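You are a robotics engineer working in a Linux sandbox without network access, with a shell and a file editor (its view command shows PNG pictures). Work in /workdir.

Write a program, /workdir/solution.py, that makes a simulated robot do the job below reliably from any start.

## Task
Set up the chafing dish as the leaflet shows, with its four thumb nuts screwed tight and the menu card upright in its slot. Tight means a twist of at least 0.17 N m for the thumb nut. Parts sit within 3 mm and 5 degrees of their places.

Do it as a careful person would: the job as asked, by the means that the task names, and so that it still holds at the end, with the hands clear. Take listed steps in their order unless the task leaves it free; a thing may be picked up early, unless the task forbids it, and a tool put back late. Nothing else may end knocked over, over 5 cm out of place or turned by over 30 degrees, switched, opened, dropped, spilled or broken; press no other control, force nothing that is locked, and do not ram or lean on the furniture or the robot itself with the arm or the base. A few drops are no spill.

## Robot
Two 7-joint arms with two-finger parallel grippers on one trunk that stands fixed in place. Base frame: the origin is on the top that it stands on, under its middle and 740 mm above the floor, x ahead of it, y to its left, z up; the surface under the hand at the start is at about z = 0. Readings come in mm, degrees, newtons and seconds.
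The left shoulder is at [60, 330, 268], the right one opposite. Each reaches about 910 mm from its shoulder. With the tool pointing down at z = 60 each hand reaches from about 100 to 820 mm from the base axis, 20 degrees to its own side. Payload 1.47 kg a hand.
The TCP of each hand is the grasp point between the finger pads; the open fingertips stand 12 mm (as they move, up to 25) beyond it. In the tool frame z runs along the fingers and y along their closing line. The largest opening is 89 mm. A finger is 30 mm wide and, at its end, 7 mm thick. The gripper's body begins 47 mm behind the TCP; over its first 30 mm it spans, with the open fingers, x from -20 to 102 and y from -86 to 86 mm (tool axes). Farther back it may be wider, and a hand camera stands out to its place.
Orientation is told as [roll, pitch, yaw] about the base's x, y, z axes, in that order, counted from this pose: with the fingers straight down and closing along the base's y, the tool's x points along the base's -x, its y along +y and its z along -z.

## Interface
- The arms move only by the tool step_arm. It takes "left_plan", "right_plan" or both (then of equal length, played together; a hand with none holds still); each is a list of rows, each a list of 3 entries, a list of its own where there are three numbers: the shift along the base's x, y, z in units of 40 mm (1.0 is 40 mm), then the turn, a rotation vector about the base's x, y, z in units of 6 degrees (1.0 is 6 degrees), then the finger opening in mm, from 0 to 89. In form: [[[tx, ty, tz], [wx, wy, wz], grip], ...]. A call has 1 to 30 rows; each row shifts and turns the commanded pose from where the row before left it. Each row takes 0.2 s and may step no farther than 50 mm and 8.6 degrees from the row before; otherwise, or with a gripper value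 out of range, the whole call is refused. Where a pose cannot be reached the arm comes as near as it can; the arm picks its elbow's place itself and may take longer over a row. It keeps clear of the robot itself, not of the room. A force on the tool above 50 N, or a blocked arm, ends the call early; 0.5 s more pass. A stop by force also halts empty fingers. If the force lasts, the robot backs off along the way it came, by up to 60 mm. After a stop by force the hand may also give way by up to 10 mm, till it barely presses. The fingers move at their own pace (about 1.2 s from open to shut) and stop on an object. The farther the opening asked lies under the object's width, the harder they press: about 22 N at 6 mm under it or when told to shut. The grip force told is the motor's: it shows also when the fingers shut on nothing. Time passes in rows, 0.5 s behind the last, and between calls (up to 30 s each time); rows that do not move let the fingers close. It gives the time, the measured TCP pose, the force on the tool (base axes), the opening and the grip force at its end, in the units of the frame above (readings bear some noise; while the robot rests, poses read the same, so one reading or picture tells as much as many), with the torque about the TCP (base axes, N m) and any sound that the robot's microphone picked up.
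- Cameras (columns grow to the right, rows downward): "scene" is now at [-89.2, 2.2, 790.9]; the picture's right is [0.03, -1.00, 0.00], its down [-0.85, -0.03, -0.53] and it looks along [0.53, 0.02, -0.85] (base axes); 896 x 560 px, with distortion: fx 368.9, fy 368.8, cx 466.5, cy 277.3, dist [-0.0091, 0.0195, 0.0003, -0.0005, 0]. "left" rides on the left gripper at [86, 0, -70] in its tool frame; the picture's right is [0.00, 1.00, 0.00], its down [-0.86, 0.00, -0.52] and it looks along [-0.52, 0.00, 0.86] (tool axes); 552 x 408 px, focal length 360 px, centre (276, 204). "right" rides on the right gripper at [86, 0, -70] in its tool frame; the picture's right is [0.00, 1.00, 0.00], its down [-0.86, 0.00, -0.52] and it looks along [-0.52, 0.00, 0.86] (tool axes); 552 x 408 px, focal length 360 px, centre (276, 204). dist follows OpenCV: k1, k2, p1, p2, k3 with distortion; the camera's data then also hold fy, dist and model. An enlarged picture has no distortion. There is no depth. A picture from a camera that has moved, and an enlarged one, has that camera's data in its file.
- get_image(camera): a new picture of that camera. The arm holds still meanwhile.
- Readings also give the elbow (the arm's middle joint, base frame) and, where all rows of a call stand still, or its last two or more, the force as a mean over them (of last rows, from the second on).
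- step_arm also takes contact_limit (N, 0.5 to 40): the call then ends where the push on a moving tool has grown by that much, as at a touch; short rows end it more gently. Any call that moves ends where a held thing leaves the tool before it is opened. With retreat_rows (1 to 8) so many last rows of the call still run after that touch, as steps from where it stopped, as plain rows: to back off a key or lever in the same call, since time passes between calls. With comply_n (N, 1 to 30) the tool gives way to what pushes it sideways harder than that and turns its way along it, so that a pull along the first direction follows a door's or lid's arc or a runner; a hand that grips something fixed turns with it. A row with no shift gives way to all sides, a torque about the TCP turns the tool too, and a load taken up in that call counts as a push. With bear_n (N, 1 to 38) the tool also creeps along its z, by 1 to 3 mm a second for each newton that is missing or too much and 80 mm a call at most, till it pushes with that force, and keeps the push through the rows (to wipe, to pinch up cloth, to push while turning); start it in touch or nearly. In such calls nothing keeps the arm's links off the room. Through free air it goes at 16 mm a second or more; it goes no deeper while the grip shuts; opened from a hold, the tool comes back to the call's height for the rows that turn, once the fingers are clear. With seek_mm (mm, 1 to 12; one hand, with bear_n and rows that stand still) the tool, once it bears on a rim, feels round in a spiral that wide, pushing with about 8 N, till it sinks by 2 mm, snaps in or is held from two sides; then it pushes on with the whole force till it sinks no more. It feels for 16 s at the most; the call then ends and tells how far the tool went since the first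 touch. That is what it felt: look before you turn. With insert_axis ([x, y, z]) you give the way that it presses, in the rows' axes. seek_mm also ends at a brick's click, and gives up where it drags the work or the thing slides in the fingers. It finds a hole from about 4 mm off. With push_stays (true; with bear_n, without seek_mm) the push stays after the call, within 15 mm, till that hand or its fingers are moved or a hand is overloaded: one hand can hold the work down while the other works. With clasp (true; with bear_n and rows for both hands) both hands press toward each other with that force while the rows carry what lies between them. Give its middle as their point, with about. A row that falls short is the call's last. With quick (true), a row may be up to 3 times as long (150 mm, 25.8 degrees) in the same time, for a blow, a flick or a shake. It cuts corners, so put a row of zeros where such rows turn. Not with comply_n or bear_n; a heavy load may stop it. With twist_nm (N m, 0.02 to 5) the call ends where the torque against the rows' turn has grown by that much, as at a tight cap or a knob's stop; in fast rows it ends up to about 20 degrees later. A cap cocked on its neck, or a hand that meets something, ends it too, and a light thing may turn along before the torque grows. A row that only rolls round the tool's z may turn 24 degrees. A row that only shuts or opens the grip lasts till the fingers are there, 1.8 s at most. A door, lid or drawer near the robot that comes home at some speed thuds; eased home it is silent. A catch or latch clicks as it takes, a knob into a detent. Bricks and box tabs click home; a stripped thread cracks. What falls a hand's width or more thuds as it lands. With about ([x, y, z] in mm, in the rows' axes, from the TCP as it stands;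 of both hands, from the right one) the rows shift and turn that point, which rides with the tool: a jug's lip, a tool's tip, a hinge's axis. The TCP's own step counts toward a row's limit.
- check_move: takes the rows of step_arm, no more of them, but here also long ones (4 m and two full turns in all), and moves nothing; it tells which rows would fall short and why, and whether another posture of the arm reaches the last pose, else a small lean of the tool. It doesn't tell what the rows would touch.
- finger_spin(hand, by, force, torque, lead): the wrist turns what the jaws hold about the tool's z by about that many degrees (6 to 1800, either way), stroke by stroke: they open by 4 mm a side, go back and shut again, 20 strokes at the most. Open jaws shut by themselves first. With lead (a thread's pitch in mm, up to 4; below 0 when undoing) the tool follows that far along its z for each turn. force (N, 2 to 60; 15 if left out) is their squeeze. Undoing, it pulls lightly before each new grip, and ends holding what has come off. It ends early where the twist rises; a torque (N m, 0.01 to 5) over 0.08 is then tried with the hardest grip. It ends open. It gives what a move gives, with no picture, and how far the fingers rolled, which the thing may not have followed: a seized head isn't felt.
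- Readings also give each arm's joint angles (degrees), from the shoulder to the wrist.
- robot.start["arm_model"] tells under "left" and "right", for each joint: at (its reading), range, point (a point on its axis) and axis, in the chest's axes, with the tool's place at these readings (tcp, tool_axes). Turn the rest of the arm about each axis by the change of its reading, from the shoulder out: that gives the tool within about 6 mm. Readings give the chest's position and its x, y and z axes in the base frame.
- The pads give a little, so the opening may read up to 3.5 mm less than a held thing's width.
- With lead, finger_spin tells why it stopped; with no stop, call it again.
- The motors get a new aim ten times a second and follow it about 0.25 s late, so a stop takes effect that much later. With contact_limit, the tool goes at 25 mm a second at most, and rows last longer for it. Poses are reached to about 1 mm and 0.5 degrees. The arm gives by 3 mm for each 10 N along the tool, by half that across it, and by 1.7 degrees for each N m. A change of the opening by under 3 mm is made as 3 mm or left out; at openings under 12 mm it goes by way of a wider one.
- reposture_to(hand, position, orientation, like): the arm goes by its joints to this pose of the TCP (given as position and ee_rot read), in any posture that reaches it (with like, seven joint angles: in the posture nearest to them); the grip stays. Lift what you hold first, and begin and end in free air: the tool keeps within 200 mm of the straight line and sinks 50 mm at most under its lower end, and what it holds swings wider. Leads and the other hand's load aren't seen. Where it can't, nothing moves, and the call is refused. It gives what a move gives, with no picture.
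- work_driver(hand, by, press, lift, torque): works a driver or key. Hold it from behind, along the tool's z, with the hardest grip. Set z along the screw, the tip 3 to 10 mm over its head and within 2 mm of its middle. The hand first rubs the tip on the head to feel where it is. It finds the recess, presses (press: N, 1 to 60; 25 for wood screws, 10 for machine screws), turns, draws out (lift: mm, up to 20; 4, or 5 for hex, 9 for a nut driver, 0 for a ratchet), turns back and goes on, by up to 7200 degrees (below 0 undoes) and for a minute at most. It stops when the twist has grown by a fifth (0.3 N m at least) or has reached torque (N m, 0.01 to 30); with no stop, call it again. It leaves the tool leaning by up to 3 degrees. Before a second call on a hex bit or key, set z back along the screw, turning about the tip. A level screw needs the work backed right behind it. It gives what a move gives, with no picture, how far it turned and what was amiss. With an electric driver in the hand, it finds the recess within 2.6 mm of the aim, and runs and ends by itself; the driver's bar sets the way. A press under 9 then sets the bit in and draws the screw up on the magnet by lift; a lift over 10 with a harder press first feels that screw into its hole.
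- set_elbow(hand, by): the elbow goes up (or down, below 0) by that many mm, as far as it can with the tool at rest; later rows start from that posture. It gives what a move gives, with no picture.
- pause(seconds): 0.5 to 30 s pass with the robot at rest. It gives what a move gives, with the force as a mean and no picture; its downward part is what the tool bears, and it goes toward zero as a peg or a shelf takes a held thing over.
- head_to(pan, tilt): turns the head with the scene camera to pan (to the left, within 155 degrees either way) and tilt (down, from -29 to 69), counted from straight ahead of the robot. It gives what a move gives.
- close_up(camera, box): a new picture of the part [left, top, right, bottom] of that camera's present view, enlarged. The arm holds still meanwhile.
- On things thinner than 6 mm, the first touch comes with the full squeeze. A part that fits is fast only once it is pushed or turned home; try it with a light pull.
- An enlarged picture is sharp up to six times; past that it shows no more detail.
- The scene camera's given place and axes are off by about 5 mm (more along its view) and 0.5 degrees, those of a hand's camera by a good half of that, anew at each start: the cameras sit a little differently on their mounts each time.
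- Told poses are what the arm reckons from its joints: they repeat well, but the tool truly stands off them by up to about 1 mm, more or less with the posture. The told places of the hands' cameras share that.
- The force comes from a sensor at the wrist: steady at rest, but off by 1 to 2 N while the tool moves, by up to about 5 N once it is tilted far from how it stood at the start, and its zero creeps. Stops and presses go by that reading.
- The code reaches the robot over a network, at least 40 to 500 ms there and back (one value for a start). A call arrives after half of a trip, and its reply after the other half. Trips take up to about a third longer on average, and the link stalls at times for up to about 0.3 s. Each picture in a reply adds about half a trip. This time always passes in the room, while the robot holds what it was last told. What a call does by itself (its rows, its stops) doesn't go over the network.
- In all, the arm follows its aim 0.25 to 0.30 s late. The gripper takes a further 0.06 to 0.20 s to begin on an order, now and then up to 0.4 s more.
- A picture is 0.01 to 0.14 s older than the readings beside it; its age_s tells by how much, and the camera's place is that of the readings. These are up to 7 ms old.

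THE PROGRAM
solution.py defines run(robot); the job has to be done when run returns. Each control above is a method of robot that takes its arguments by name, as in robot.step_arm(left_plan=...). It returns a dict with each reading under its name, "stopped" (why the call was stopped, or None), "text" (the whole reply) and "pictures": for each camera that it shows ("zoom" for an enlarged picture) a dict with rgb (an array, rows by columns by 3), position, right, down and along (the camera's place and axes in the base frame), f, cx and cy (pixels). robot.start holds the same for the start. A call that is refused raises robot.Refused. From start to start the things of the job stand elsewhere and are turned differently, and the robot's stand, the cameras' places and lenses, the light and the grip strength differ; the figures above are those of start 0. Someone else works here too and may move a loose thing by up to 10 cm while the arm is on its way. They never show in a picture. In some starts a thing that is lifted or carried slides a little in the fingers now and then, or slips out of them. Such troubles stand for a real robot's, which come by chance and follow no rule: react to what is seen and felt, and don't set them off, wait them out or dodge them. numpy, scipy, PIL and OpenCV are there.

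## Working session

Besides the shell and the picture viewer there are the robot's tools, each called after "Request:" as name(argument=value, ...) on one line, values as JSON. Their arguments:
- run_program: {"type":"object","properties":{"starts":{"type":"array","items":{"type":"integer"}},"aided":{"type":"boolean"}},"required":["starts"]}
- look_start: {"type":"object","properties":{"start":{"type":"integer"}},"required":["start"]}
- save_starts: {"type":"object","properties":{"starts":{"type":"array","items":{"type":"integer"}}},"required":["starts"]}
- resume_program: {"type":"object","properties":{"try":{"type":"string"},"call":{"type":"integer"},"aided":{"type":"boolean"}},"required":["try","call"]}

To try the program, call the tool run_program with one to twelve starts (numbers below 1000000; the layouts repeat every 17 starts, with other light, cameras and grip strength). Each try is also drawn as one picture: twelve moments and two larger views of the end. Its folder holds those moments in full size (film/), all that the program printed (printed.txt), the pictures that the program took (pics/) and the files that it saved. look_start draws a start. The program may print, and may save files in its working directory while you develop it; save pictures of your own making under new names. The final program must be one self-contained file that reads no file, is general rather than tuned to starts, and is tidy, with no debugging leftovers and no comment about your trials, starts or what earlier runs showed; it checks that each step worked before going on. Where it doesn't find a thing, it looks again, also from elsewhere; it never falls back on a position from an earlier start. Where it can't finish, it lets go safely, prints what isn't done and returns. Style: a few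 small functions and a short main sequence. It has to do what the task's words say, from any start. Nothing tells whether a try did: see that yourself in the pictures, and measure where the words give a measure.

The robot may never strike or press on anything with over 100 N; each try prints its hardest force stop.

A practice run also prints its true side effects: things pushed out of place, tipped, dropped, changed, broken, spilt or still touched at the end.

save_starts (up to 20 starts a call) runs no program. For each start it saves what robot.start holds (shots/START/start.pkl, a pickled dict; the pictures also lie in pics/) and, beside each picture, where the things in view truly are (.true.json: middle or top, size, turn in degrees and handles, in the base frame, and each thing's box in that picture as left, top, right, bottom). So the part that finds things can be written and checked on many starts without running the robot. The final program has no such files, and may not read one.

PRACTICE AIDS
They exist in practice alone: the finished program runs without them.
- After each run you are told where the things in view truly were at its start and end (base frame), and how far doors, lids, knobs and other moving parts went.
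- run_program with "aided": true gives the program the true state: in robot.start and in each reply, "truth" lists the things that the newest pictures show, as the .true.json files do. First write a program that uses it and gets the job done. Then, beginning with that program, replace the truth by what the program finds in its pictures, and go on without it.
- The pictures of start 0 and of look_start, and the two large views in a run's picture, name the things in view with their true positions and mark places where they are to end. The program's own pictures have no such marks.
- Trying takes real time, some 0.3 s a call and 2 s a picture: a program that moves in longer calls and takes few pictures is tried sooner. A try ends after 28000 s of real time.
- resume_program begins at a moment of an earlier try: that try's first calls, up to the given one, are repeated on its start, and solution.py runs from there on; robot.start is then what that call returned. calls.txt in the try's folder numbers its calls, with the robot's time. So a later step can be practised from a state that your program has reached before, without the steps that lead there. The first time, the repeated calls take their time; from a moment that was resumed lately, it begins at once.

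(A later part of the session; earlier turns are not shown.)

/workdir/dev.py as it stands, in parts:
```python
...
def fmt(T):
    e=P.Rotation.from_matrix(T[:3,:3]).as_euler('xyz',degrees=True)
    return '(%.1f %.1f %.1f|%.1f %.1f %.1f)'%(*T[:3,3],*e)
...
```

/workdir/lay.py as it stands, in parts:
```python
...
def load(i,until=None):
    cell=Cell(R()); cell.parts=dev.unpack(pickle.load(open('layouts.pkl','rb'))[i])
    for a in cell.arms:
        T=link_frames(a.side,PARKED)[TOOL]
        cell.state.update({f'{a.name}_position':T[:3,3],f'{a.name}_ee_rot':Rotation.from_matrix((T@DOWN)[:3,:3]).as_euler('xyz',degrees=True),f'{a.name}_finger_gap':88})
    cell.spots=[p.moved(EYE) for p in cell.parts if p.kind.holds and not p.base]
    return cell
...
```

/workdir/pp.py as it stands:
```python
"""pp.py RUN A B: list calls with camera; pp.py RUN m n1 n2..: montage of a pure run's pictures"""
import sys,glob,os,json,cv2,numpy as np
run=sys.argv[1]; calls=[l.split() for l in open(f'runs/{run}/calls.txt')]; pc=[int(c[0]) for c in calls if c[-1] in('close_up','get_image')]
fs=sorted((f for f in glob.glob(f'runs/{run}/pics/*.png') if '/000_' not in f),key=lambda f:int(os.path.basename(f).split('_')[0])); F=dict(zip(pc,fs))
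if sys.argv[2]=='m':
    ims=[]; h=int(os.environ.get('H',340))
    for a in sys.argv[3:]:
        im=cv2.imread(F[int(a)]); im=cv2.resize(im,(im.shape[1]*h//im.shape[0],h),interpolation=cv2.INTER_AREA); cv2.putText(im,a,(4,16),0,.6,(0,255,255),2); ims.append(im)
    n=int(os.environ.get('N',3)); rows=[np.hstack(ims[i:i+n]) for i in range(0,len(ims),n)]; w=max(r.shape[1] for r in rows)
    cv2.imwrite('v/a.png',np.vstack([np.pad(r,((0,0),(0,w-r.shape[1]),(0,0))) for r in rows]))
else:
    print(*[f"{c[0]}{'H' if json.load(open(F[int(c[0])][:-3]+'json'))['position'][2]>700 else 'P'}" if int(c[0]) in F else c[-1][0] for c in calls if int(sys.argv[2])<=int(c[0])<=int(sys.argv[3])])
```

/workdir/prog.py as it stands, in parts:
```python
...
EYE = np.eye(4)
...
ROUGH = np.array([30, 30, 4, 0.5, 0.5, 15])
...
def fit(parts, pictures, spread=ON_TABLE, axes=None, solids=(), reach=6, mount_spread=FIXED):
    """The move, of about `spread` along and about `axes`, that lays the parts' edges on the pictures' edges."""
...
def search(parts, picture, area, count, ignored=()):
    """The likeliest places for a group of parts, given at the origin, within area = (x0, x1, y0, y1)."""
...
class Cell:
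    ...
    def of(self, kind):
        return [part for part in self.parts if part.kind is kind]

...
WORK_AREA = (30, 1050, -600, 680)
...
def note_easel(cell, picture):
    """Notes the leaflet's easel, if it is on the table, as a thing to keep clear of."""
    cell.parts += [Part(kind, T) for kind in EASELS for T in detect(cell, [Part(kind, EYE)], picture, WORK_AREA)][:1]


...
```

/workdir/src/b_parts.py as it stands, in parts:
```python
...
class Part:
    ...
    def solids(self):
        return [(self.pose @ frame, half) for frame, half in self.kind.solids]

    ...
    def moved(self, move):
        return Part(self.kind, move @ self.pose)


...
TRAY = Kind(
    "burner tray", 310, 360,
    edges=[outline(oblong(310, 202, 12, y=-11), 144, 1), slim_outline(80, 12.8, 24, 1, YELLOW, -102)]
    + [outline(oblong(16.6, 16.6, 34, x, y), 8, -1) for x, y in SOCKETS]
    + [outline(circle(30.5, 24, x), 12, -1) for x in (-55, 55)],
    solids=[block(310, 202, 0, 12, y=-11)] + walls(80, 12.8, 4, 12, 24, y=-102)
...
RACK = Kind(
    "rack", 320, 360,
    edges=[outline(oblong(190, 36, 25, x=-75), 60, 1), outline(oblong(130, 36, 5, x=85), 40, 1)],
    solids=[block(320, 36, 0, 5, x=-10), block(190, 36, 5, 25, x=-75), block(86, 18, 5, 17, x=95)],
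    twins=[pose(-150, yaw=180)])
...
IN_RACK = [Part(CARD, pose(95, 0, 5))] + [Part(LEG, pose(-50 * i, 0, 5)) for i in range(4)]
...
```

Request:
run_program(starts=[260,261,262,263,264,265,266,267,268,269])

```text
start 260: the program ran to its end; ended at 1779 s after 756 calls; force stops 0; side effects: none; picture: runs/049_start260/film.png
truly, at the start (base frame, mm): burner tray middle [543.0, 113.0, 17.0], turned 91.0 degrees; square leg middle [732.0, -47.0, 66.0], turned 91.0 degrees; square leg middle [732.0, 3.0, 66.0], turned 91.0 degrees; square leg middle [731.0, 53.0, 66.0], turned 91.0 degrees; square leg middle [730.0, 103.0, 66.0], turned 91.0 degrees; fuel can middle [751.0, 449.0, 21.0], turned 85.0 degrees; fuel can middle [759.0, 560.0, 21.0], turned 89.0 degrees; pan frame middle [674.0, -273.0, 6.0], turned 93.0 degrees; water pan middle [476.0, -209.0, 35.0], turned 90.0 degrees; food dish middle [470.0, 366.0, 32.0], turned -180.0 degrees; dish lid middle [601.0, 365.0, 16.0], turned 173.0 degrees; food dish middle [432.0, 527.0, 32.0], turned 177.0 degrees; dish lid middle [563.0, 560.0, 16.0], turned 179.0 degrees; menu card middle [729.0, 198.0, 33.0], turned 91.0 degrees; thumb nut middle [767.0, 320.0, 10.0], turned 88.0 degrees; thumb nut middle [780.0, 370.0, 10.0], turned 93.0 degrees
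truly, at the end (base frame, mm): burner tray middle [543.0, 113.0, 17.0], turned 91.0 degrees; square leg middle [475.0, -25.0, 73.0], turned 89.0 degrees; square leg middle [470.0, 249.0, 73.0], turned -1.0 degrees; fuel can middle [532.0, 167.0, 33.0], turned 87.0 degrees; fuel can middle [533.0, 59.0, 33.0], turned 90.0 degrees; pan frame middle [533.0, 113.0, 118.0], turned 91.0 degrees; water pan middle [533.0, 113.0, 116.0], turned 91.0 degrees; food dish middle [533.0, 60.0, 117.0], turned 91.0 degrees; dish lid middle [532.0, 165.0, 157.0], turned 91.0 degrees; food dish middle [532.0, 165.0, 117.0], turned 91.0 degrees; dish lid middle [533.0, 60.0, 157.0], turned 90.0 degrees; thumb nut middle [470.0, 249.0, 134.0], turned 59.0 degrees; thumb nut middle [475.0, -25.0, 134.0], turned 85.0 degrees; thumb nut middle [590.0, 251.0, 134.0], turned 89.0 degrees; thumb nut middle [595.0, -23.0, 134.0], turned 94.0 degrees
Trying again: the water pan is not where it should be

start 261: the program ran to its end; ended at 1741 s after 706 calls; force stops 0; side effects: none; picture: runs/049_start261/film.png
truly, at the start (base frame, mm): burner tray middle [539.0, -94.0, 17.0], turned 133.0 degrees; square leg middle [750.0, -101.0, 66.0], turned 126.0 degrees; square leg middle [720.0, -60.0, 66.0], turned 126.0 degrees; square leg middle [691.0, -20.0, 66.0], turned 126.0 degrees; square leg middle [661.0, 20.0, 66.0], turned 126.0 degrees; fuel can middle [421.0, 266.0, 21.0], turned 160.0 degrees; fuel can middle [350.0, 326.0, 21.0], turned 116.0 degrees; pan frame middle [870.0, -260.0, 6.0], turned 133.0 degrees; water pan middle [695.0, -374.0, 35.0], turned 136.0 degrees; food dish middle [291.0, 8.0, 32.0], turned -141.0 degrees; dish lid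 middle [384.0, 120.0, 16.0], turned -141.0 degrees; food dish middle [122.0, 78.0, 32.0], turned -135.0 degrees; dish lid middle [224.0, 260.0, 16.0], turned -156.0 degrees; menu card middle [605.0, 97.0, 33.0], turned 126.0 degrees; thumb nut middle [547.0, 185.0, 10.0], turned 153.0 degrees; thumb nut middle [511.0, 230.0, 10.0], turned 117.0 degrees
truly, at the end (base frame, mm): burner tray middle [539.0, -94.0, 17.0], turned 133.0 degrees; square leg middle [393.0, -43.0, 73.0], turned 41.0 degrees; square leg middle [480.0, 40.0, 73.0], turned 42.0 degrees; square leg middle [668.0, -159.0, 73.0], turned 132.0 degrees; square leg middle [581.0, -242.0, 73.0], turned 132.0 degrees; fuel can middle [569.0, -142.0, 33.0], turned 158.0 degrees; fuel can middle [493.0, -62.0, 33.0], turned 114.0 degrees; pan frame middle [531.0, -101.0, 118.0], turned 134.0 degrees; water pan middle [531.0, -100.0, 116.0], turned 134.0 degrees; food dish middle [567.0, -139.0, 117.0], turned 134.0 degrees; dish lid middle [567.0, -140.0, 157.0], turned 135.0 degrees; food dish middle [494.0, -62.0, 117.0], turned -47.0 degrees; dish lid middle [495.0, -63.0, 157.0], turned 133.0 degrees; menu card middle [605.0, -32.0, 40.0], turned 133.0 degrees; thumb nut middle [480.0, 40.0, 134.0], turned 139.0 degrees; thumb nut middle [393.0, -43.0, 134.0], turned 105.0 degrees

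start 262: the program ran to its end; ended at 1644 s after 729 calls; force stops 0; side effects: none; picture: runs/049_start262/film.png
truly, at the start (base frame, mm): burner tray middle [531.0, -95.0, 17.0], turned 136.0 degrees; square leg middle [772.0, -41.0, 66.0], turned 135.0 degrees; square leg middle [737.0, -5.0, 66.0], turned 135.0 degrees; square leg middle [702.0, 30.0, 66.0], turned 135.0 degrees; square leg middle [667.0, 66.0, 66.0], turned 135.0 degrees; fuel can middle [403.0, 254.0, 21.0], turned 138.0 degrees; fuel can middle [341.0, 304.0, 21.0], turned 129.0 degrees; pan frame middle [874.0, -317.0, 6.0], turned 137.0 degrees; water pan middle [697.0, -437.0, 35.0], turned 133.0 degrees; food dish middle [284.0, 10.0, 32.0], turned -138.0 degrees; dish lid middle [392.0, 113.0, 16.0], turned -133.0 degrees; food dish middle [114.0, 79.0, 32.0], turned -138.0 degrees; dish lid middle [231.0, 222.0, 16.0], turned -144.0 degrees; menu card middle [600.0, 133.0, 33.0], turned 135.0 degrees; thumb nut middle [538.0, 104.0, 10.0], turned 156.0 degrees; thumb nut middle [536.0, 198.0, 10.0], turned 154.0 degrees
truly, at the end (base frame, mm): burner tray middle [530.0, -95.0, 17.0], turned 136.0 degrees; square leg middle [382.0, -52.0, 73.0], turned 44.0 degrees; square leg middle [663.0, -154.0, 73.0], turned 137.0 degrees; square leg middle [580.0, -241.0, 73.0], turned 136.0 degrees; square leg middle [465.0, 35.0, 73.0], turned 136.0 degrees; fuel can middle [562.0, -141.0, 33.0], turned 139.0 degrees; fuel can middle [484.0, -65.0, 33.0], turned 130.0 degrees; pan frame middle [523.0, -105.0, 118.0], turned 136.0 degrees; water pan middle [522.0, -103.0, 116.0], turned 136.0 degrees; food dish middle [561.0, -139.0, 117.0], turned 136.0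 degrees; dish lid middle [484.0, -68.0, 157.0], turned -44.0 degrees; food dish middle [484.0, -67.0, 117.0], turned -45.0 degrees; dish lid middle [561.0, -140.0, 157.0], turned 136.0 degrees; menu card middle [594.0, -30.0, 40.0], turned 136.0 degrees; thumb nut middle [382.0, -52.0, 134.0], turned 149.0 degrees; thumb nut middle [465.0, 35.0, 134.0], turned 150.0 degrees
Trying again: the thumb nut has slipped

start 263: the program ran to its end; ended at 1755 s after 717 calls; force stops 0; side effects: none; picture: runs/049_start263/film.png
truly, at the start (base frame, mm): burner tray middle [566.0, -86.0, 17.0], turned 140.0 degrees; square leg middle [767.0, -67.0, 66.0], turned 135.0 degrees; square leg middle [732.0, -32.0, 66.0], turned 135.0 degrees; square leg middle [697.0, 4.0, 66.0], turned 135.0 degrees; square leg middle [661.0, 39.0, 66.0], turned 135.0 degrees; fuel can middle [402.0, 227.0, 21.0], turned 135.0 degrees; fuel can middle [334.0, 356.0, 21.0], turned 111.0 degrees; pan frame middle [866.0, -264.0, 6.0], turned 138.0 degrees; water pan middle [727.0, -404.0, 35.0], turned 134.0 degrees; food dish middle [284.0, -8.0, 32.0], turned -141.0 degrees; dish lid middle [364.0, 99.0, 16.0], turned -132.0 degrees; food dish middle [122.0, 113.0, 32.0], turned -158.0 degrees; dish lid middle [218.0, 254.0, 16.0], turned -151.0 degrees; menu card middle [594.0, 106.0, 33.0], turned 135.0 degrees; thumb nut middle [553.0, 190.0, 10.0], turned 131.0 degrees; thumb nut middle [505.0, 217.0, 10.0], turned 126.0 degrees
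truly, at the end (base frame, mm): burner tray middle [541.0, -115.0, 17.0], turned 141.0 degrees; square leg middle [390.0, -83.0, 73.0], turned 48.0 degrees; square leg middle [678.0, -164.0, 73.0], turned 139.0 degrees; square leg middle [466.0, 10.0, 73.0], turned 138.0 degrees; square leg middle [602.0, -257.0, 73.0], turned 139.0 degrees; fuel can middle [577.0, -158.0, 33.0], turned 140.0 degrees; fuel can middle [491.0, -89.0, 33.0], turned 117.0 degrees; pan frame middle [535.0, -123.0, 118.0], turned 141.0 degrees; water pan middle [535.0, -123.0, 116.0], turned 141.0 degrees; food dish middle [575.0, -156.0, 117.0], turned 142.0 degrees; dish lid middle [577.0, -156.0, 157.0], turned 142.0 degrees; food dish middle [493.0, -90.0, 117.0], turned 140.0 degrees; dish lid middle [494.0, -90.0, 157.0], turned 141.0 degrees; menu card middle [598.0, -44.0, 40.0], turned 141.0 degrees; thumb nut middle [466.0, 10.0, 134.0], turned 110.0 degrees; thumb nut middle [390.0, -83.0, 134.0], turned 106.0 degrees

start 264: the program ran to its end; ended at 1789 s after 832 calls; force stops 0; side effects: none; picture: runs/049_start264/film.png
truly, at the start (base frame, mm): burner tray middle [528.0, -102.0, 17.0], turned 128.0 degrees; square leg middle [759.0, -58.0, 66.0], turned 131.0 degrees; square leg middle [726.0, -20.0, 66.0], turned 131.0 degrees; square leg middle [694.0, 17.0, 66.0], turned 131.0 degrees; square leg middle [661.0, 55.0, 66.0], turned 131.0 degrees; fuel can middle [438.0, 278.0, 21.0], turned 126.0 degrees; fuel can middle [298.0, 343.0, 21.0], turned 174.0 degrees; pan frame middle [890.0, -272.0, 6.0], turned 138.0 degrees; water pan middle [714.0, -397.0, 35.0], turned 138.0 degrees; food dish middle [275.0, 17.0, 32.0], turned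 -133.0 degrees; dish lid middle [388.0, 115.0, 16.0], turned -135.0 degrees; food dish middle [95.0, 70.0, 32.0], turned -138.0 degrees; dish lid middle [225.0, 212.0, 16.0], turned -143.0 degrees; menu card middle [599.0, 127.0, 33.0], turned 131.0 degrees; thumb nut middle [527.0, 188.0, 10.0], turned 146.0 degrees; thumb nut middle [487.0, 232.0, 10.0], turned 157.0 degrees
truly, at the end (base frame, mm): burner tray middle [528.0, -102.0, 17.0], turned 128.0 degrees; square leg middle [388.0, -37.0, 73.0], turned -144.0 degrees; square leg middle [556.0, -254.0, 73.0], turned 126.0 degrees; square leg middle [483.0, 36.0, 73.0], turned 126.0 degrees; square leg middle [651.0, -180.0, 73.0], turned 126.0 degrees; fuel can middle [553.0, -153.0, 33.0], turned 119.0 degrees; fuel can middle [486.0, -65.0, 33.0], turned 171.0 degrees; pan frame middle [520.0, -109.0, 118.0], turned 127.0 degrees; water pan middle [519.0, -109.0, 116.0], turned 127.0 degrees; food dish middle [552.0, -151.0, 117.0], turned -52.0 degrees; dish lid middle [487.0, -67.0, 157.0], turned -53.0 degrees; food dish middle [487.0, -68.0, 117.0], turned -52.0 degrees; dish lid middle [554.0, -151.0, 157.0], turned 129.0 degrees; menu card middle [599.0, 127.0, 33.0], turned 131.0 degrees; thumb nut middle [483.0, 36.0, 134.0], turned 137.0 degrees; thumb nut middle [388.0, -37.0, 134.0], turned 139.0 degrees
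Trying again: the fuel can is not where it should be
Trying again: the pan frame is not where it should be
Trying again: the water pan is not where it should be
Trying again: the dish lid is not where it should be
Trying again: no menu card can be brought to its place
Trying again: the menu card can't be found
Trying again: the menu card can't be found
Trying again: the menu card can't be found
Trying again: the menu card can't be found
Trying again: the menu card can't be found
Trying again: the menu card can't be found
Giving up: the menu card doesn't get into its place
Not in place: menu card

start 265: the program ran to its end; ended at 1795 s after 773 calls; force stops 0; side effects: none; picture: runs/049_start265/film.png
truly, at the start (base frame, mm): burner tray middle [573.0, -90.0, 17.0], turned 135.0 degrees; square leg middle [788.0, -50.0, 66.0], turned 142.0 degrees; square leg middle [749.0, -19.0, 66.0], turned 142.0 degrees; square leg middle [710.0, 12.0, 66.0], turned 142.0 degrees; square leg middle [671.0, 43.0, 66.0], turned 142.0 degrees; fuel can middle [432.0, 260.0, 21.0], turned 133.0 degrees; fuel can middle [358.0, 349.0, 21.0], turned 140.0 degrees; pan frame middle [903.0, -290.0, 6.0], turned 136.0 degrees; water pan middle [723.0, -409.0, 35.0], turned 135.0 degrees; food dish middle [298.0, -7.0, 32.0], turned -129.0 degrees; dish lid middle [406.0, 105.0, 16.0], turned -143.0 degrees; food dish middle [151.0, 120.0, 32.0], turned -151.0 degrees; dish lid middle [285.0, 237.0, 16.0], turned -141.0 degrees; menu card middle [596.0, 102.0, 33.0], turned 142.0 degrees; thumb nut middle [529.0, 200.0, 10.0], turned 146.0 degrees; thumb nut middle [487.0, 226.0, 10.0], turned 138.0 degrees
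truly, at the end (base frame, mm): burner tray middle [546.0, -117.0, 17.0], turned 135.0 degrees; square leg middle [399.0, -70.0, 73.0], turned 43.0 degrees; square leg middle [485.0, 14.0, 73.0], turned -137.0 degrees; square leg middle [592.0, -265.0, 73.0], turned 133.0 degrees; square leg middle [677.0, -180.0, 73.0], turned 133.0 degrees; fuel can middle [500.0, -86.0, 33.0], turned 133.0 degrees; fuel can middle [577.0, -164.0, 33.0], turned 155.0 degrees; pan frame middle [539.0, -125.0, 118.0], turned 135.0 degrees; water pan middle [539.0, -125.0, 116.0], turned 135.0 degrees; food dish middle [576.0, -162.0, 117.0], turned -45.0 degrees; dish lid middle [576.0, -163.0, 157.0], turned 135.0 degrees; food dish middle [502.0, -86.0, 117.0], turned -45.0 degrees; dish lid middle [502.0, -88.0, 157.0], turned 135.0 degrees; menu card middle [611.0, -54.0, 40.0], turned 135.0 degrees; thumb nut middle [485.0, 14.0, 134.0], turned -56.0 degrees; thumb nut middle [399.0, -70.0, 134.0], turned 130.0 degrees
Trying again: the thumb nut is not where it should be

start 266: the program ran to its end; ended at 1666 s after 749 calls; force stops 0; side effects: none; picture: runs/049_start266/film.png
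truly, at the start (base frame, mm): burner tray middle [539.0, -98.0, 17.0], turned 134.0 degrees; square leg middle [747.0, -74.0, 66.0], turned 133.0 degrees; square leg middle [713.0, -37.0, 66.0], turned 133.0 degrees; square leg middle [679.0, 0.0, 66.0], turned 133.0 degrees; square leg middle [645.0, 37.0, 66.0], turned 133.0 degrees; fuel can middle [398.0, 247.0, 21.0], turned 144.0 degrees; fuel can middle [365.0, 353.0, 21.0], turned 134.0 degrees; pan frame middle [887.0, -310.0, 6.0], turned 131.0 degrees; water pan middle [716.0, -428.0, 35.0], turned 134.0 degrees; food dish middle [269.0, -7.0, 32.0], turned -131.0 degrees; dish lid middle [374.0, 101.0, 16.0], turned -146.0 degrees; food dish middle [131.0, 132.0, 32.0], turned -151.0 degrees; dish lid middle [248.0, 208.0, 16.0], turned -135.0 degrees; menu card middle [581.0, 107.0, 33.0], turned 133.0 degrees; thumb nut middle [529.0, 198.0, 10.0], turned 143.0 degrees; thumb nut middle [480.0, 239.0, 10.0], turned 127.0 degrees
truly, at the end (base frame, mm): burner tray middle [539.0, -98.0, 17.0], turned 134.0 degrees; square leg middle [393.0, -48.0, 73.0], turned 131.0 degrees; square leg middle [582.0, -246.0, 73.0], turned 132.0 degrees; square leg middle [480.0, 35.0, 73.0], turned 132.0 degrees; square leg middle [669.0, -164.0, 73.0], turned 132.0 degrees; fuel can middle [570.0, -145.0, 33.0], turned 142.0 degrees; fuel can middle [494.0, -67.0, 33.0], turned 132.0 degrees; pan frame middle [531.0, -106.0, 118.0], turned 134.0 degrees; water pan middle [530.0, -105.0, 116.0], turned 134.0 degrees; food dish middle [567.0, -142.0, 117.0], turned 134.0 degrees; dish lid middle [568.0, -143.0, 157.0], turned 134.0 degrees; food dish middle [494.0, -66.0, 117.0], turned -46.0 degrees; dish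 lid middle [495.0, -66.0, 157.0], turned 134.0 degrees; menu card middle [604.0, -35.0, 40.0], turned 134.0 degrees; thumb nut middle [480.0, 35.0, 134.0], turned 138.0 degrees; thumb nut middle [393.0, -48.0, 134.0], turned 112.0 degrees
Trying again: the thumb nut is not where it should be

start 267: the program ran to its end; ended at 1831 s after 784 calls; force stops 0; side effects: none; picture: runs/049_start267/film.png
truly, at the start (base frame, mm): burner tray middle [530.0, -110.0, 17.0], turned 144.0 degrees; square leg middle [770.0, -49.0, 66.0], turned 136.0 degrees; square leg middle [735.0, -14.0, 66.0], turned 136.0 degrees; square leg middle [699.0, 21.0, 66.0], turned 136.0 degrees; square leg middle [663.0, 56.0, 66.0], turned 136.0 degrees; fuel can middle [432.0, 276.0, 21.0], turned 147.0 degrees; fuel can middle [347.0, 340.0, 21.0], turned 142.0 degrees; pan frame middle [894.0, -260.0, 6.0], turned 133.0 degrees; water pan middle [696.0, -395.0, 35.0], turned 130.0 degrees; food dish middle [272.0, 6.0, 32.0], turned -122.0 degrees; dish lid middle [396.0, 126.0, 16.0], turned -135.0 degrees; food dish middle [173.0, 154.0, 32.0], turned -130.0 degrees; dish lid middle [267.0, 251.0, 16.0], turned -133.0 degrees; menu card middle [595.0, 122.0, 33.0], turned 136.0 degrees; thumb nut middle [538.0, 188.0, 10.0], turned 155.0 degrees; thumb nut middle [484.0, 213.0, 10.0], turned 130.0 degrees
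truly, at the end (base frame, mm): burner tray middle [530.0, -110.0, 17.0], turned 144.0 degrees; square leg middle [378.0, -87.0, 73.0], turned 52.0 degrees; square leg middle [448.0, 10.0, 73.0], turned 142.0 degrees; square leg middle [599.0, -249.0, 73.0], turned 142.0 degrees; fuel can middle [568.0, -152.0, 33.0], turned 157.0 degrees; fuel can middle [480.0, -87.0, 33.0], turned 136.0 degrees; pan frame middle [524.0, -119.0, 118.0], turned 144.0 degrees; water pan middle [524.0, -118.0, 116.0], turned 145.0 degrees; food dish middle [566.0, -149.0, 117.0], turned 145.0 degrees; dish lid middle [565.0, -148.0, 157.0], turned 145.0 degrees; food dish middle [481.0, -88.0, 117.0], turned 145.0 degrees; dish lid middle [482.0, -87.0, 157.0], turned 145.0 degrees; menu card middle [584.0, -37.0, 40.0], turned 144.0 degrees; thumb nut middle [448.0, 10.0, 134.0], turned 137.0 degrees; thumb nut middle [378.0, -87.0, 134.0], turned 119.0 degrees; thumb nut middle [599.0, -249.0, 134.0], turned 130.0 degrees
Trying again: the pan frame is not where it should be

start 268: the program ran to its end; ended at 2308 s after 1152 calls; force stops 0; side effects: none; picture: runs/049_start268/film.png
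truly, at the start (base frame, mm): burner tray middle [551.0, 93.0, 17.0], turned 84.0 degrees; square leg middle [711.0, -41.0, 66.0], turned 89.0 degrees; square leg middle [713.0, 9.0, 66.0], turned 89.0 degrees; square leg middle [714.0, 59.0, 66.0], turned 89.0 degrees; square leg middle [715.0, 109.0, 66.0], turned 89.0 degrees; fuel can middle [733.0, 432.0, 21.0], turned 87.0 degrees; fuel can middle [728.0, 564.0, 21.0], turned 87.0 degrees; pan frame middle [675.0, -245.0, 6.0], turned 90.0 degrees; water pan middle [467.0, -260.0, 35.0], turned 93.0 degrees; food dish middle [458.0, 351.0, 32.0], turned -175.0 degrees; dish lid middle [597.0, 359.0, 16.0], turned -171.0 degrees; food dish middle [353.0, 524.0, 32.0], turned 157.0 degrees; dish lid middle [605.0, 551.0, 16.0], turned -166.0 degrees; menu card middle [718.0, 204.0, 33.0], turned 89.0 degrees; thumb nut middle [756.0, 310.0, 10.0], turned 96.0 degrees; thumb nut middle [769.0, 371.0, 10.0], turned 101.0 degrees
truly, at the end (base frame, mm): burner tray middle [513.0, 96.0, 17.0], turned 84.0 degrees; square leg middle [428.0, -33.0, 73.0], turned 82.0 degrees; square leg middle [457.0, 239.0, 72.0], turned 82.0 degrees; fuel can middle [509.0, 151.0, 33.0], turned 81.0 degrees; fuel can middle [496.0, 43.0, 33.0], turned 83.0 degrees; pan frame middle [503.0, 96.0, 118.0], turned 84.0 degrees; water pan middle [502.0, 97.0, 116.0], turned 84.0 degrees; food dish middle [498.0, 44.0, 117.0], turned -96.0 degrees; dish lid middle [497.0, 44.0, 157.0], turned -95.0 degrees; food dish middle [509.0, 150.0, 117.0], turned 85.0 degrees; dish lid middle [509.0, 150.0, 157.0], turned -96.0 degrees; menu card middle [663.0, 82.0, 2.0], turned 89.0 degrees; thumb nut middle [457.0, 239.0, 134.0],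 turned 82.0 degrees; thumb nut middle [428.0, -33.0, 134.0], turned 89.0 degrees; thumb nut middle [576.0, 227.0, 134.0], turned 80.0 degrees; thumb nut middle [548.0, -45.0, 134.0], turned 119.0 degrees
Trying again: the fuel can is not where it should be
Trying again: the dish lid has slipped
Trying again: the menu card is not where it should be
Trying again: the menu card is not where it should be
Trying again: the menu card is not where it should be
Trying again: the menu card can't be found
Trying again: the menu card can't be found
Trying again: the menu card can't be found
Trying again: the menu card can't be found
Giving up: the menu card doesn't get into its place
Not in place: menu card

start 269: the program ran to its end; ended at 1784 s after 702 calls; force stops 0; side effects: none; picture: runs/049_start269/film.png
truly, at the start (base frame, mm): burner tray middle [537.0, -117.0, 17.0], turned 131.0 degrees; square leg middle [742.0, -69.0, 66.0], turned 128.0 degrees; square leg middle [711.0, -30.0, 66.0], turned 128.0 degrees; square leg middle [680.0, 10.0, 66.0], turned 128.0 degrees; square leg middle [650.0, 49.0, 66.0], turned 128.0 degrees; fuel can middle [422.0, 282.0, 21.0], turned 137.0 degrees; fuel can middle [344.0, 365.0, 21.0], turned 129.0 degrees; pan frame middle [900.0, -285.0, 6.0], turned 135.0 degrees; water pan middle [709.0, -410.0, 35.0], turned 142.0 degrees; food dish middle [317.0, 17.0, 32.0], turned -137.0 degrees; dish lid middle [385.0, 97.0, 16.0], turned -135.0 degrees; food dish middle [177.0, 133.0, 32.0], turned -130.0 degrees; dish lid middle [282.0, 240.0, 16.0], turned -126.0 degrees; menu card middle [591.0, 124.0, 33.0], turned 128.0 degrees; thumb nut middle [523.0, 189.0, 10.0], turned 137.0 degrees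; thumb nut middle [505.0, 233.0, 10.0], turned 131.0 degrees
truly, at the end (base frame, mm): burner tray middle [537.0, -117.0, 17.0], turned 130.0 degrees; square leg middle [394.0, -59.0, 73.0], turned 128.0 degrees; square leg middle [485.0, 19.0, 73.0], turned 129.0 degrees; square leg middle [572.0, -268.0, 73.0], turned 39.0 degrees; square leg middle [663.0, -190.0, 73.0], turned 129.0 degrees; fuel can middle [565.0, -166.0, 33.0], turned 132.0 degrees; fuel can middle [494.0, -83.0, 33.0], turned 125.0 degrees; pan frame middle [529.0, -126.0, 118.0], turned 131.0 degrees; water pan middle [529.0, -125.0, 116.0], turned 131.0 degrees; food dish middle [494.0, -85.0, 117.0], turned -49.0 degrees; dish lid middle [495.0, -84.0, 157.0], turned -49.0 degrees; food dish middle [564.0, -164.0, 117.0], turned -49.0 degrees; dish lid middle [564.0, -164.0, 157.0], turned -49.0 degrees; menu card middle [605.0, -58.0, 40.0], turned 130.0 degrees; thumb nut middle [485.0, 19.0, 134.0], turned 128.0 degrees; thumb nut middle [394.0, -59.0, 134.0], turned 119.0 degrees
Trying again: the water pan is not where it should be
```

```bash
cd /workdir; python pp.py 049_start264 40 75;  python pp.py 049_start264 700 832 | fold -w 220; echo; python pp.py 049_start268 690 1010 | fold -w 220; echo; python pp.py 049_start260 720 756
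```

```text
s 41H 42H 43H 44H 45H 46H 47H 48H r s 51P s 53P s s 56P s r r r 61P 62P 63H s 65P 66P 67H s s s s s 73P 74H r
700P 701H s s s s s s s s s s r 713P 714H r s 717H 718H r r 721P r 723P r r 726P r s r s 731P s 733P s s s s s s r r 742P 743H r s 746P s 748P s s s s s s r 756P 757H r s 760H 761H 762H r r 765P r r 768P r 770P r s 773H 
774H r r 777P r r 780P r 782P r s 785H 786H r r 789P r r 792P r 794P r s 797H 798H r r 801P r r 804P r 806P r s 809H 810H r r 813P r r 816P r 818P r s 821H 822H r r 825P r r 828P r 830P r s

690P 691P 692H s 694P 695P 696H s s s s s s s r s 706P s s s s s s s s s 716P 717H r s 720H 721H r 723P r 725P r r 728P r s r s 733P s 735P s 737P r s 740H 741H r r 744P r 746P r r 749P r s 752H r 754P r 756P r r 759P r 
s 762H r 764P r 766P r r 769P r s 772H r r 775P r 777P r r 780P r s 783H r 785P r 787P r r 790P r s 793H r r 796P r 798P r r 801P r s 804H r r 807P r 809P r r 812P r s r r s 818P s 820P s s 823P s s s r r s 830H 831H r 8
33P r 835P r r 838P r s 841H r r 844P r 846P r r 849P r s 852H r r 855P r 857P r r 860P r s 863H r r 866P r 868P r r 871P r s 874H r r 877P r 879P r r 882P r s 885H r 887P r 889P r r 892P r s 895H r r 898P r 900P r r 903
P r s 906H r 908P r 910P r r 913P r s 916H 917H r 919P r 921P r r 924P r s 927H r r 930P r 932P r r 935P r s 938H r r 941P r 943P r r 946P r s 949H r r 952P r 954P r r 957P r s 960H r r 963P r 965P r r 968P r s 971H r r 
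974P r 976P r r 979P r s 982H r r 985P r 987P r r 990P r s 993H r r 996P r 998P r r 1001P r s 1004H 1005H r 1007P r 1009P r

s s s s s s s r r s 730P s s s s s s s s s r s 742P s s s s s s s 750P 751H s s s r s
```

View /workdir/runs/049_start264/film.png

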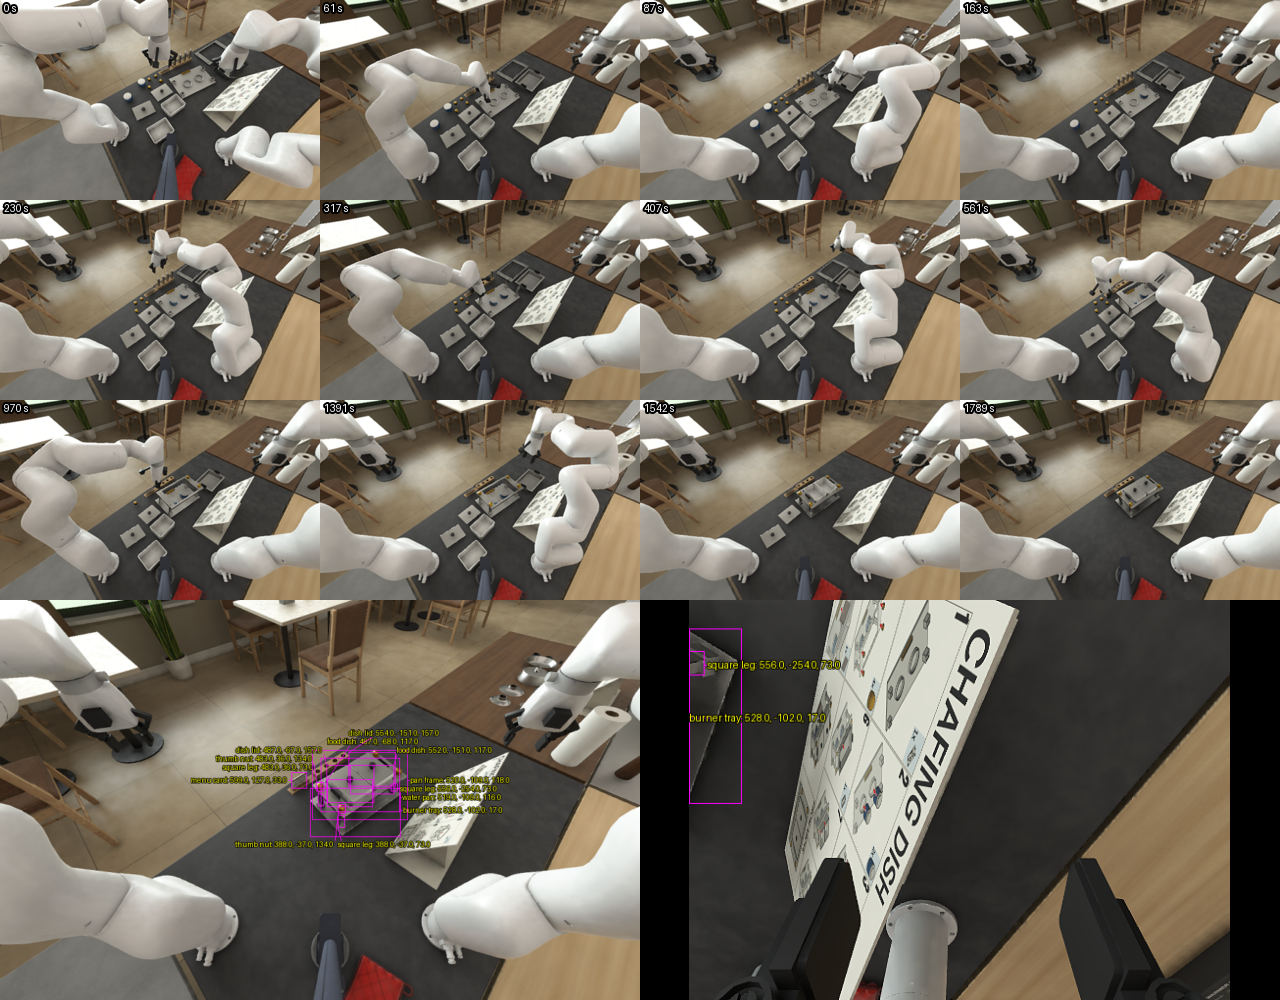

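```bash
cd /workdir && N=4 H=250 python pp.py 049_start264 m 760 762 765 768 770 774 777 782; python pp.py 049_start264 75 700 | sed -E 's/[0-9]+P/P/g; s/ //g; s/([0-9]+)H/ H\1 /g' | fold -w 200
```

```text
rs H77  H78 rsPsPsssrs H89  H90 rrPrPrrPrsrsPsPssPsrPP H113 sPP H117 sssssP H124 rs H127 rsPsPssPsrrPP H141 sPP H145 sssssssssP H156 rs H159 rsPsPssPsrrrPP H174 sPP H178 sssssssssP H189 rs H192 rsPsPs
sPsrrPP H206 sPP H210 sssssssssssP H223 rs H226 rsPsPssPsrrPP H240 sPP H244 sssssssP H253 rrs H257 rPrs H262  H263 rrPrrPrsrPrsPsPssPsrrrrrrrrPP H293 srPrrPrrsPP H305 ssssssssrP H316 rs H319  H320  H3
21 rrPrrPrPrs H332 rrPrPrrPrs H343 rrPrPrrPrs H354 rrPrrPrrPrs H366 rrPrPrrPrsrrsPsPssPsrrPPsPPssfssfssfsssPPrs H410 rsPsPssPsrrPPsPPssfssfssfsssPPrs H443 rsPsPssPsrrrPPsPPssssssfssfssfsssPPrs H481 rs
PsPssPsrrrPPsPPssfssfssfsssPPrrs H516 rPrsPsPssssPsssrs H534  H535 rPrPrrPrrsrPrsPsPssssPsrrrPP H564 sPP H568 ssssssssrP H579 rs H582 rsPsPssPsrrrPP H597 sPP H601 sssssssssrP H613 rs H616 rrsPsPssPsrr
rPP H632 sPP H636 sssssssrrP H647 rs H650 rsPsPssPsrrrPP H665 sPP H669 sssssrrP H678 rs H681 rrsPsPssPsrrrPP H697 sPP
```

View /workdir/v/a.png

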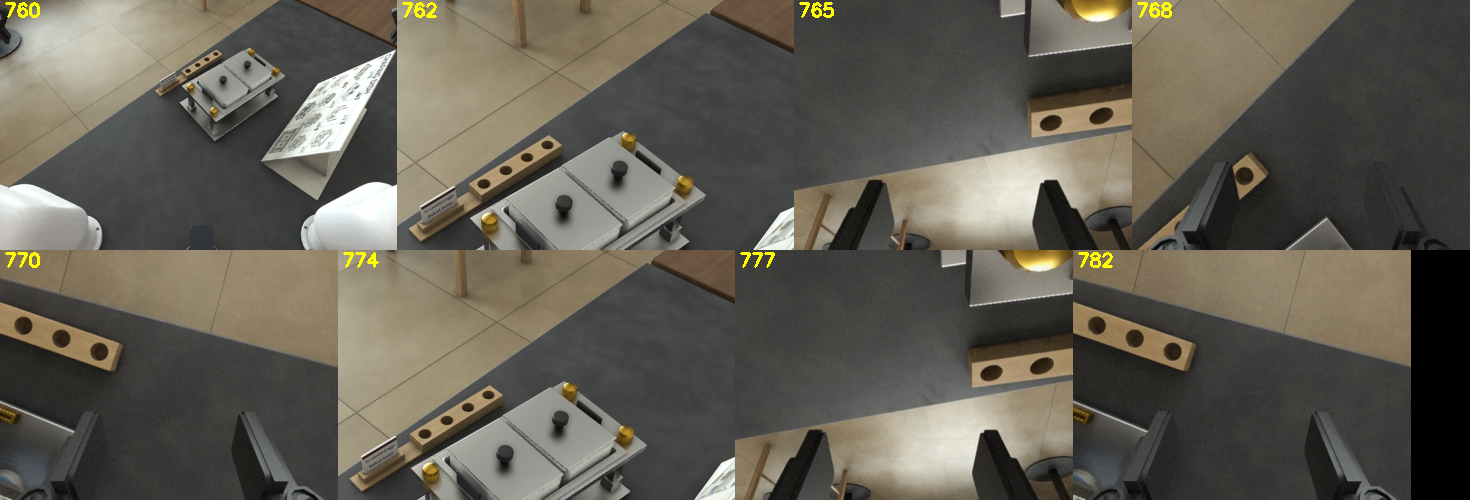

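```bash
cd /workdir && export OMP_NUM_THREADS=1 && N=4 H=250 python pp.py 049_start264 m 41 42 48 77 78 319 320 321; sed -n '/^CARD = /,/^EASEL,/p' src/b_parts.py; sed -n '/^def search(/,/^def /p' src/c_vision.py; cat > t10.py <<'E'
import lay,dev,pl
from prog import *
for n in (41,42):
    cell=lay.load(9); p=pl.pic('049_start264',n); cell.parts=cell.of(TRAY)
    note_easel(cell,p)
    group=[Part(RACK,EYE)]+IN_RACK; solids=cell.solids()
    for T in search(group,p,WORK_AREA,16,[q.corners for q in cell.parts if q.kind in EASELS]):
        r=fit([q.moved(T) for q in group],[p],ROUGH,solids=solids,reach=10)
        if r.quality>.4: print(n,dev.fmt(T),dev.fmt(r.move@T),round(r.quality,2),r.count)
E
python t10.py
```

```text
CARD = Kind(
    "menu card", 70, 180,
    edges=[slim_outline(69, 4, 55, 1)],
    hulls=[(np.r_[oblong(70, 4, 0), oblong(70, 4, 55)], 48, 1, GREY)],
    solids=[block(70, 4, 0, 55)],
    holds=varied(all_round(43, 4, 180) + all_round(46, 4, 180, 10) + all_round(49, 4, 180, 30), berth=30))
RACK = Kind(
    "rack", 320, 360,
    edges=[outline(oblong(190, 36, 25, x=-75), 60, 1), outline(oblong(130, 36, 5, x=85), 40, 1)],
    solids=[block(320, 36, 0, 5, x=-10), block(190, 36, 5, 25, x=-75), block(86, 18, 5, 17, x=95)],
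    twins=[pose(-150, yaw=180)])
EASEL, TIPPED_EASEL = EASELS = [Kind(
def search(parts, picture, area, count, ignored=()):
    """The likeliest places for a group of parts, given at the origin, within area = (x0, x1, y0, y1)."""
    kind = parts[0].kind
    step = np.clip(kind.size / 25, 2, 10)
    middle = np.array([np.mean(area[:2]), np.mean(area[2:]), 0])
    maps = picture.direction_maps(np.clip(0.6 * step * picture.scale(middle), 1, 9), ignored)
    period = kind.period if lean(parts[0].pose) < 1 else 360
    tile = np.arange(-15, 16) * step
    shifts = np.array(list(product(tile, tile, [0])))
    found, best = [], []
    for x, y in product(*[np.arange(low + tile[-1], high + tile[-1], 31 * step) for low, high in (area[:2], area[2:])]):
        if picture.inside(picture.project(apply(pose(x, y), tile[-1] * oblong(2, 2, 0))), -60).any():
            for yaw in np.arange(0, period or 1, np.degrees(2 * step / kind.size)):
                score = likeness(picture, maps, [part.moved(pose(x, y, 0, yaw)) for part in parts], shifts)
                found += [(score[i], x + shifts[i, 0], y + shifts[i, 1], yaw) for i in np.argsort(score)[:-40:-1]]
    for _, x, y, yaw in sorted(found, reverse=True)[:3000]:
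        if len(best) < count and all(np.hypot(x - a, y - b) > step + 10 or 4 < abs(yaw - c) < period - 4
                                     for a, b, c in best):
            best.append((x, y, yaw))
    return [pose(x, y, 0, yaw) @ twin for x, y, yaw in best for twin in [EYE] + kind.twins]


def attitudes(kind):
41 (670.0 70.0 0.0|0.0 0.0 128.9) (665.0 68.7 3.6|-0.0 -0.2 131.2) 0.86 389
41 (764.2 -46.7 0.0|0.0 0.0 -51.1) (762.7 -43.9 4.0|0.2 0.3 -48.7) 0.72 382
41 (660.0 60.0 0.0|0.0 0.0 136.1) (649.7 64.9 9.7|-0.2 1.2 133.6) 0.55 390
41 (768.0 -44.1 0.0|0.0 0.0 -43.9) (762.7 -43.9 4.0|0.2 0.3 -48.7) 0.72 382
41 (760.0 -40.0 0.0|0.0 0.0 -44.9) (769.6 -44.5 -3.7|0.1 0.0 -49.2) 0.58 383
41 (653.7 65.8 0.0|0.0 0.0 135.1) (651.5 64.8 6.8|-0.1 1.2 133.7) 0.54 390
41 (760.0 -50.0 0.0|0.0 0.0 -52.0) (762.7 -43.9 4.1|0.2 0.3 -48.7) 0.72 382
41 (667.7 68.3 0.0|0.0 0.0 128.0) (665.0 68.7 3.7|-0.0 -0.2 131.2) 0.86 389
41 (651.3 51.8 0.0|0.0 0.0 142.3) (652.5 51.5 0.6|-0.1 -0.0 140.3) 0.4 388
41 (690.0 30.0 0.0|0.0 0.0 132.5) (701.1 31.9 -5.3|-0.2 -0.3 130.4) 0.41 390
41 (791.3 -80.6 0.0|0.0 0.0 -47.5) (801.0 -81.9 -2.2|0.1 0.3 -49.0) 0.41 384
41 (734.3 -7.1 0.0|0.0 0.0 -40.3) (734.6 -6.8 1.4|0.1 -0.3 -39.5) 0.4 381
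41 (730.0 -10.0 0.0|0.0 0.0 -48.5) (733.0 -6.9 1.8|0.2 -0.1 -48.6) 0.56 383
41 (630.5 102.3 0.0|0.0 0.0 131.5) (633.9 106.2 2.0|-0.0 -0.1 131.1) 0.57 391
42 (670.0 70.0 0.0|0.0 0.0 128.9) (665.1 68.7 3.6|-0.0 -0.2 131.2) 0.86 389
42 (764.2 -46.7 0.0|0.0 0.0 -51.1) (762.6 -43.9 4.1|0.2 0.3 -48.7) 0.73 382
42 (660.0 60.0 0.0|0.0 0.0 136.1) (660.3 62.6 2.5|0.3 0.1 134.6) 0.5 389
42 (768.0 -44.1 0.0|0.0 0.0 -43.9) (762.7 -43.9 4.1|0.2 0.3 -48.7) 0.73 382
42 (760.0 -40.0 0.0|0.0 0.0 -44.9) (768.6 -44.4 -2.2|0.2 -0.0 -49.2) 0.56 383
42 (653.7 65.8 0.0|0.0 0.0 135.1) (649.6 64.6 8.5|-0.2 1.2 133.8) 0.56 390
42 (760.0 -50.0 0.0|0.0 0.0 -52.0) (762.6 -43.9 4.1|0.2 0.3 -48.7) 0.73 382
42 (667.7 68.3 0.0|0.0 0.0 128.0) (665.0 68.7 3.6|-0.0 -0.2 131.2) 0.86 389
42 (651.3 51.8 0.0|0.0 0.0 142.3) (651.4 51.2 1.3|-0.1 0.1 140.4) 0.41 388
42 (791.3 -80.6 0.0|0.0 0.0 -47.5) (800.3 -81.7 -1.4|0.2 0.4 -49.0) 0.42 384
42 (750.0 -60.0 0.0|0.0 0.0 -59.2) (748.7 -57.3 1.9|0.3 -0.1 -57.0) 0.41 386
42 (734.3 -7.1 0.0|0.0 0.0 -40.3) (734.7 -6.8 1.2|0.1 -0.2 -39.5) 0.4 381
42 (650.0 50.0 0.0|0.0 0.0 143.2) (644.7 48.8 4.5|0.1 0.7 141.6) 0.4 388
42 (730.0 -10.0 0.0|0.0 0.0 -48.5) (732.6 -6.7 1.9|0.1 0.1 -48.7) 0.56 383
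42 (630.5 102.3 0.0|0.0 0.0 131.5) (633.9 106.2 2.0|-0.0 -0.1 131.1) 0.57 391
```

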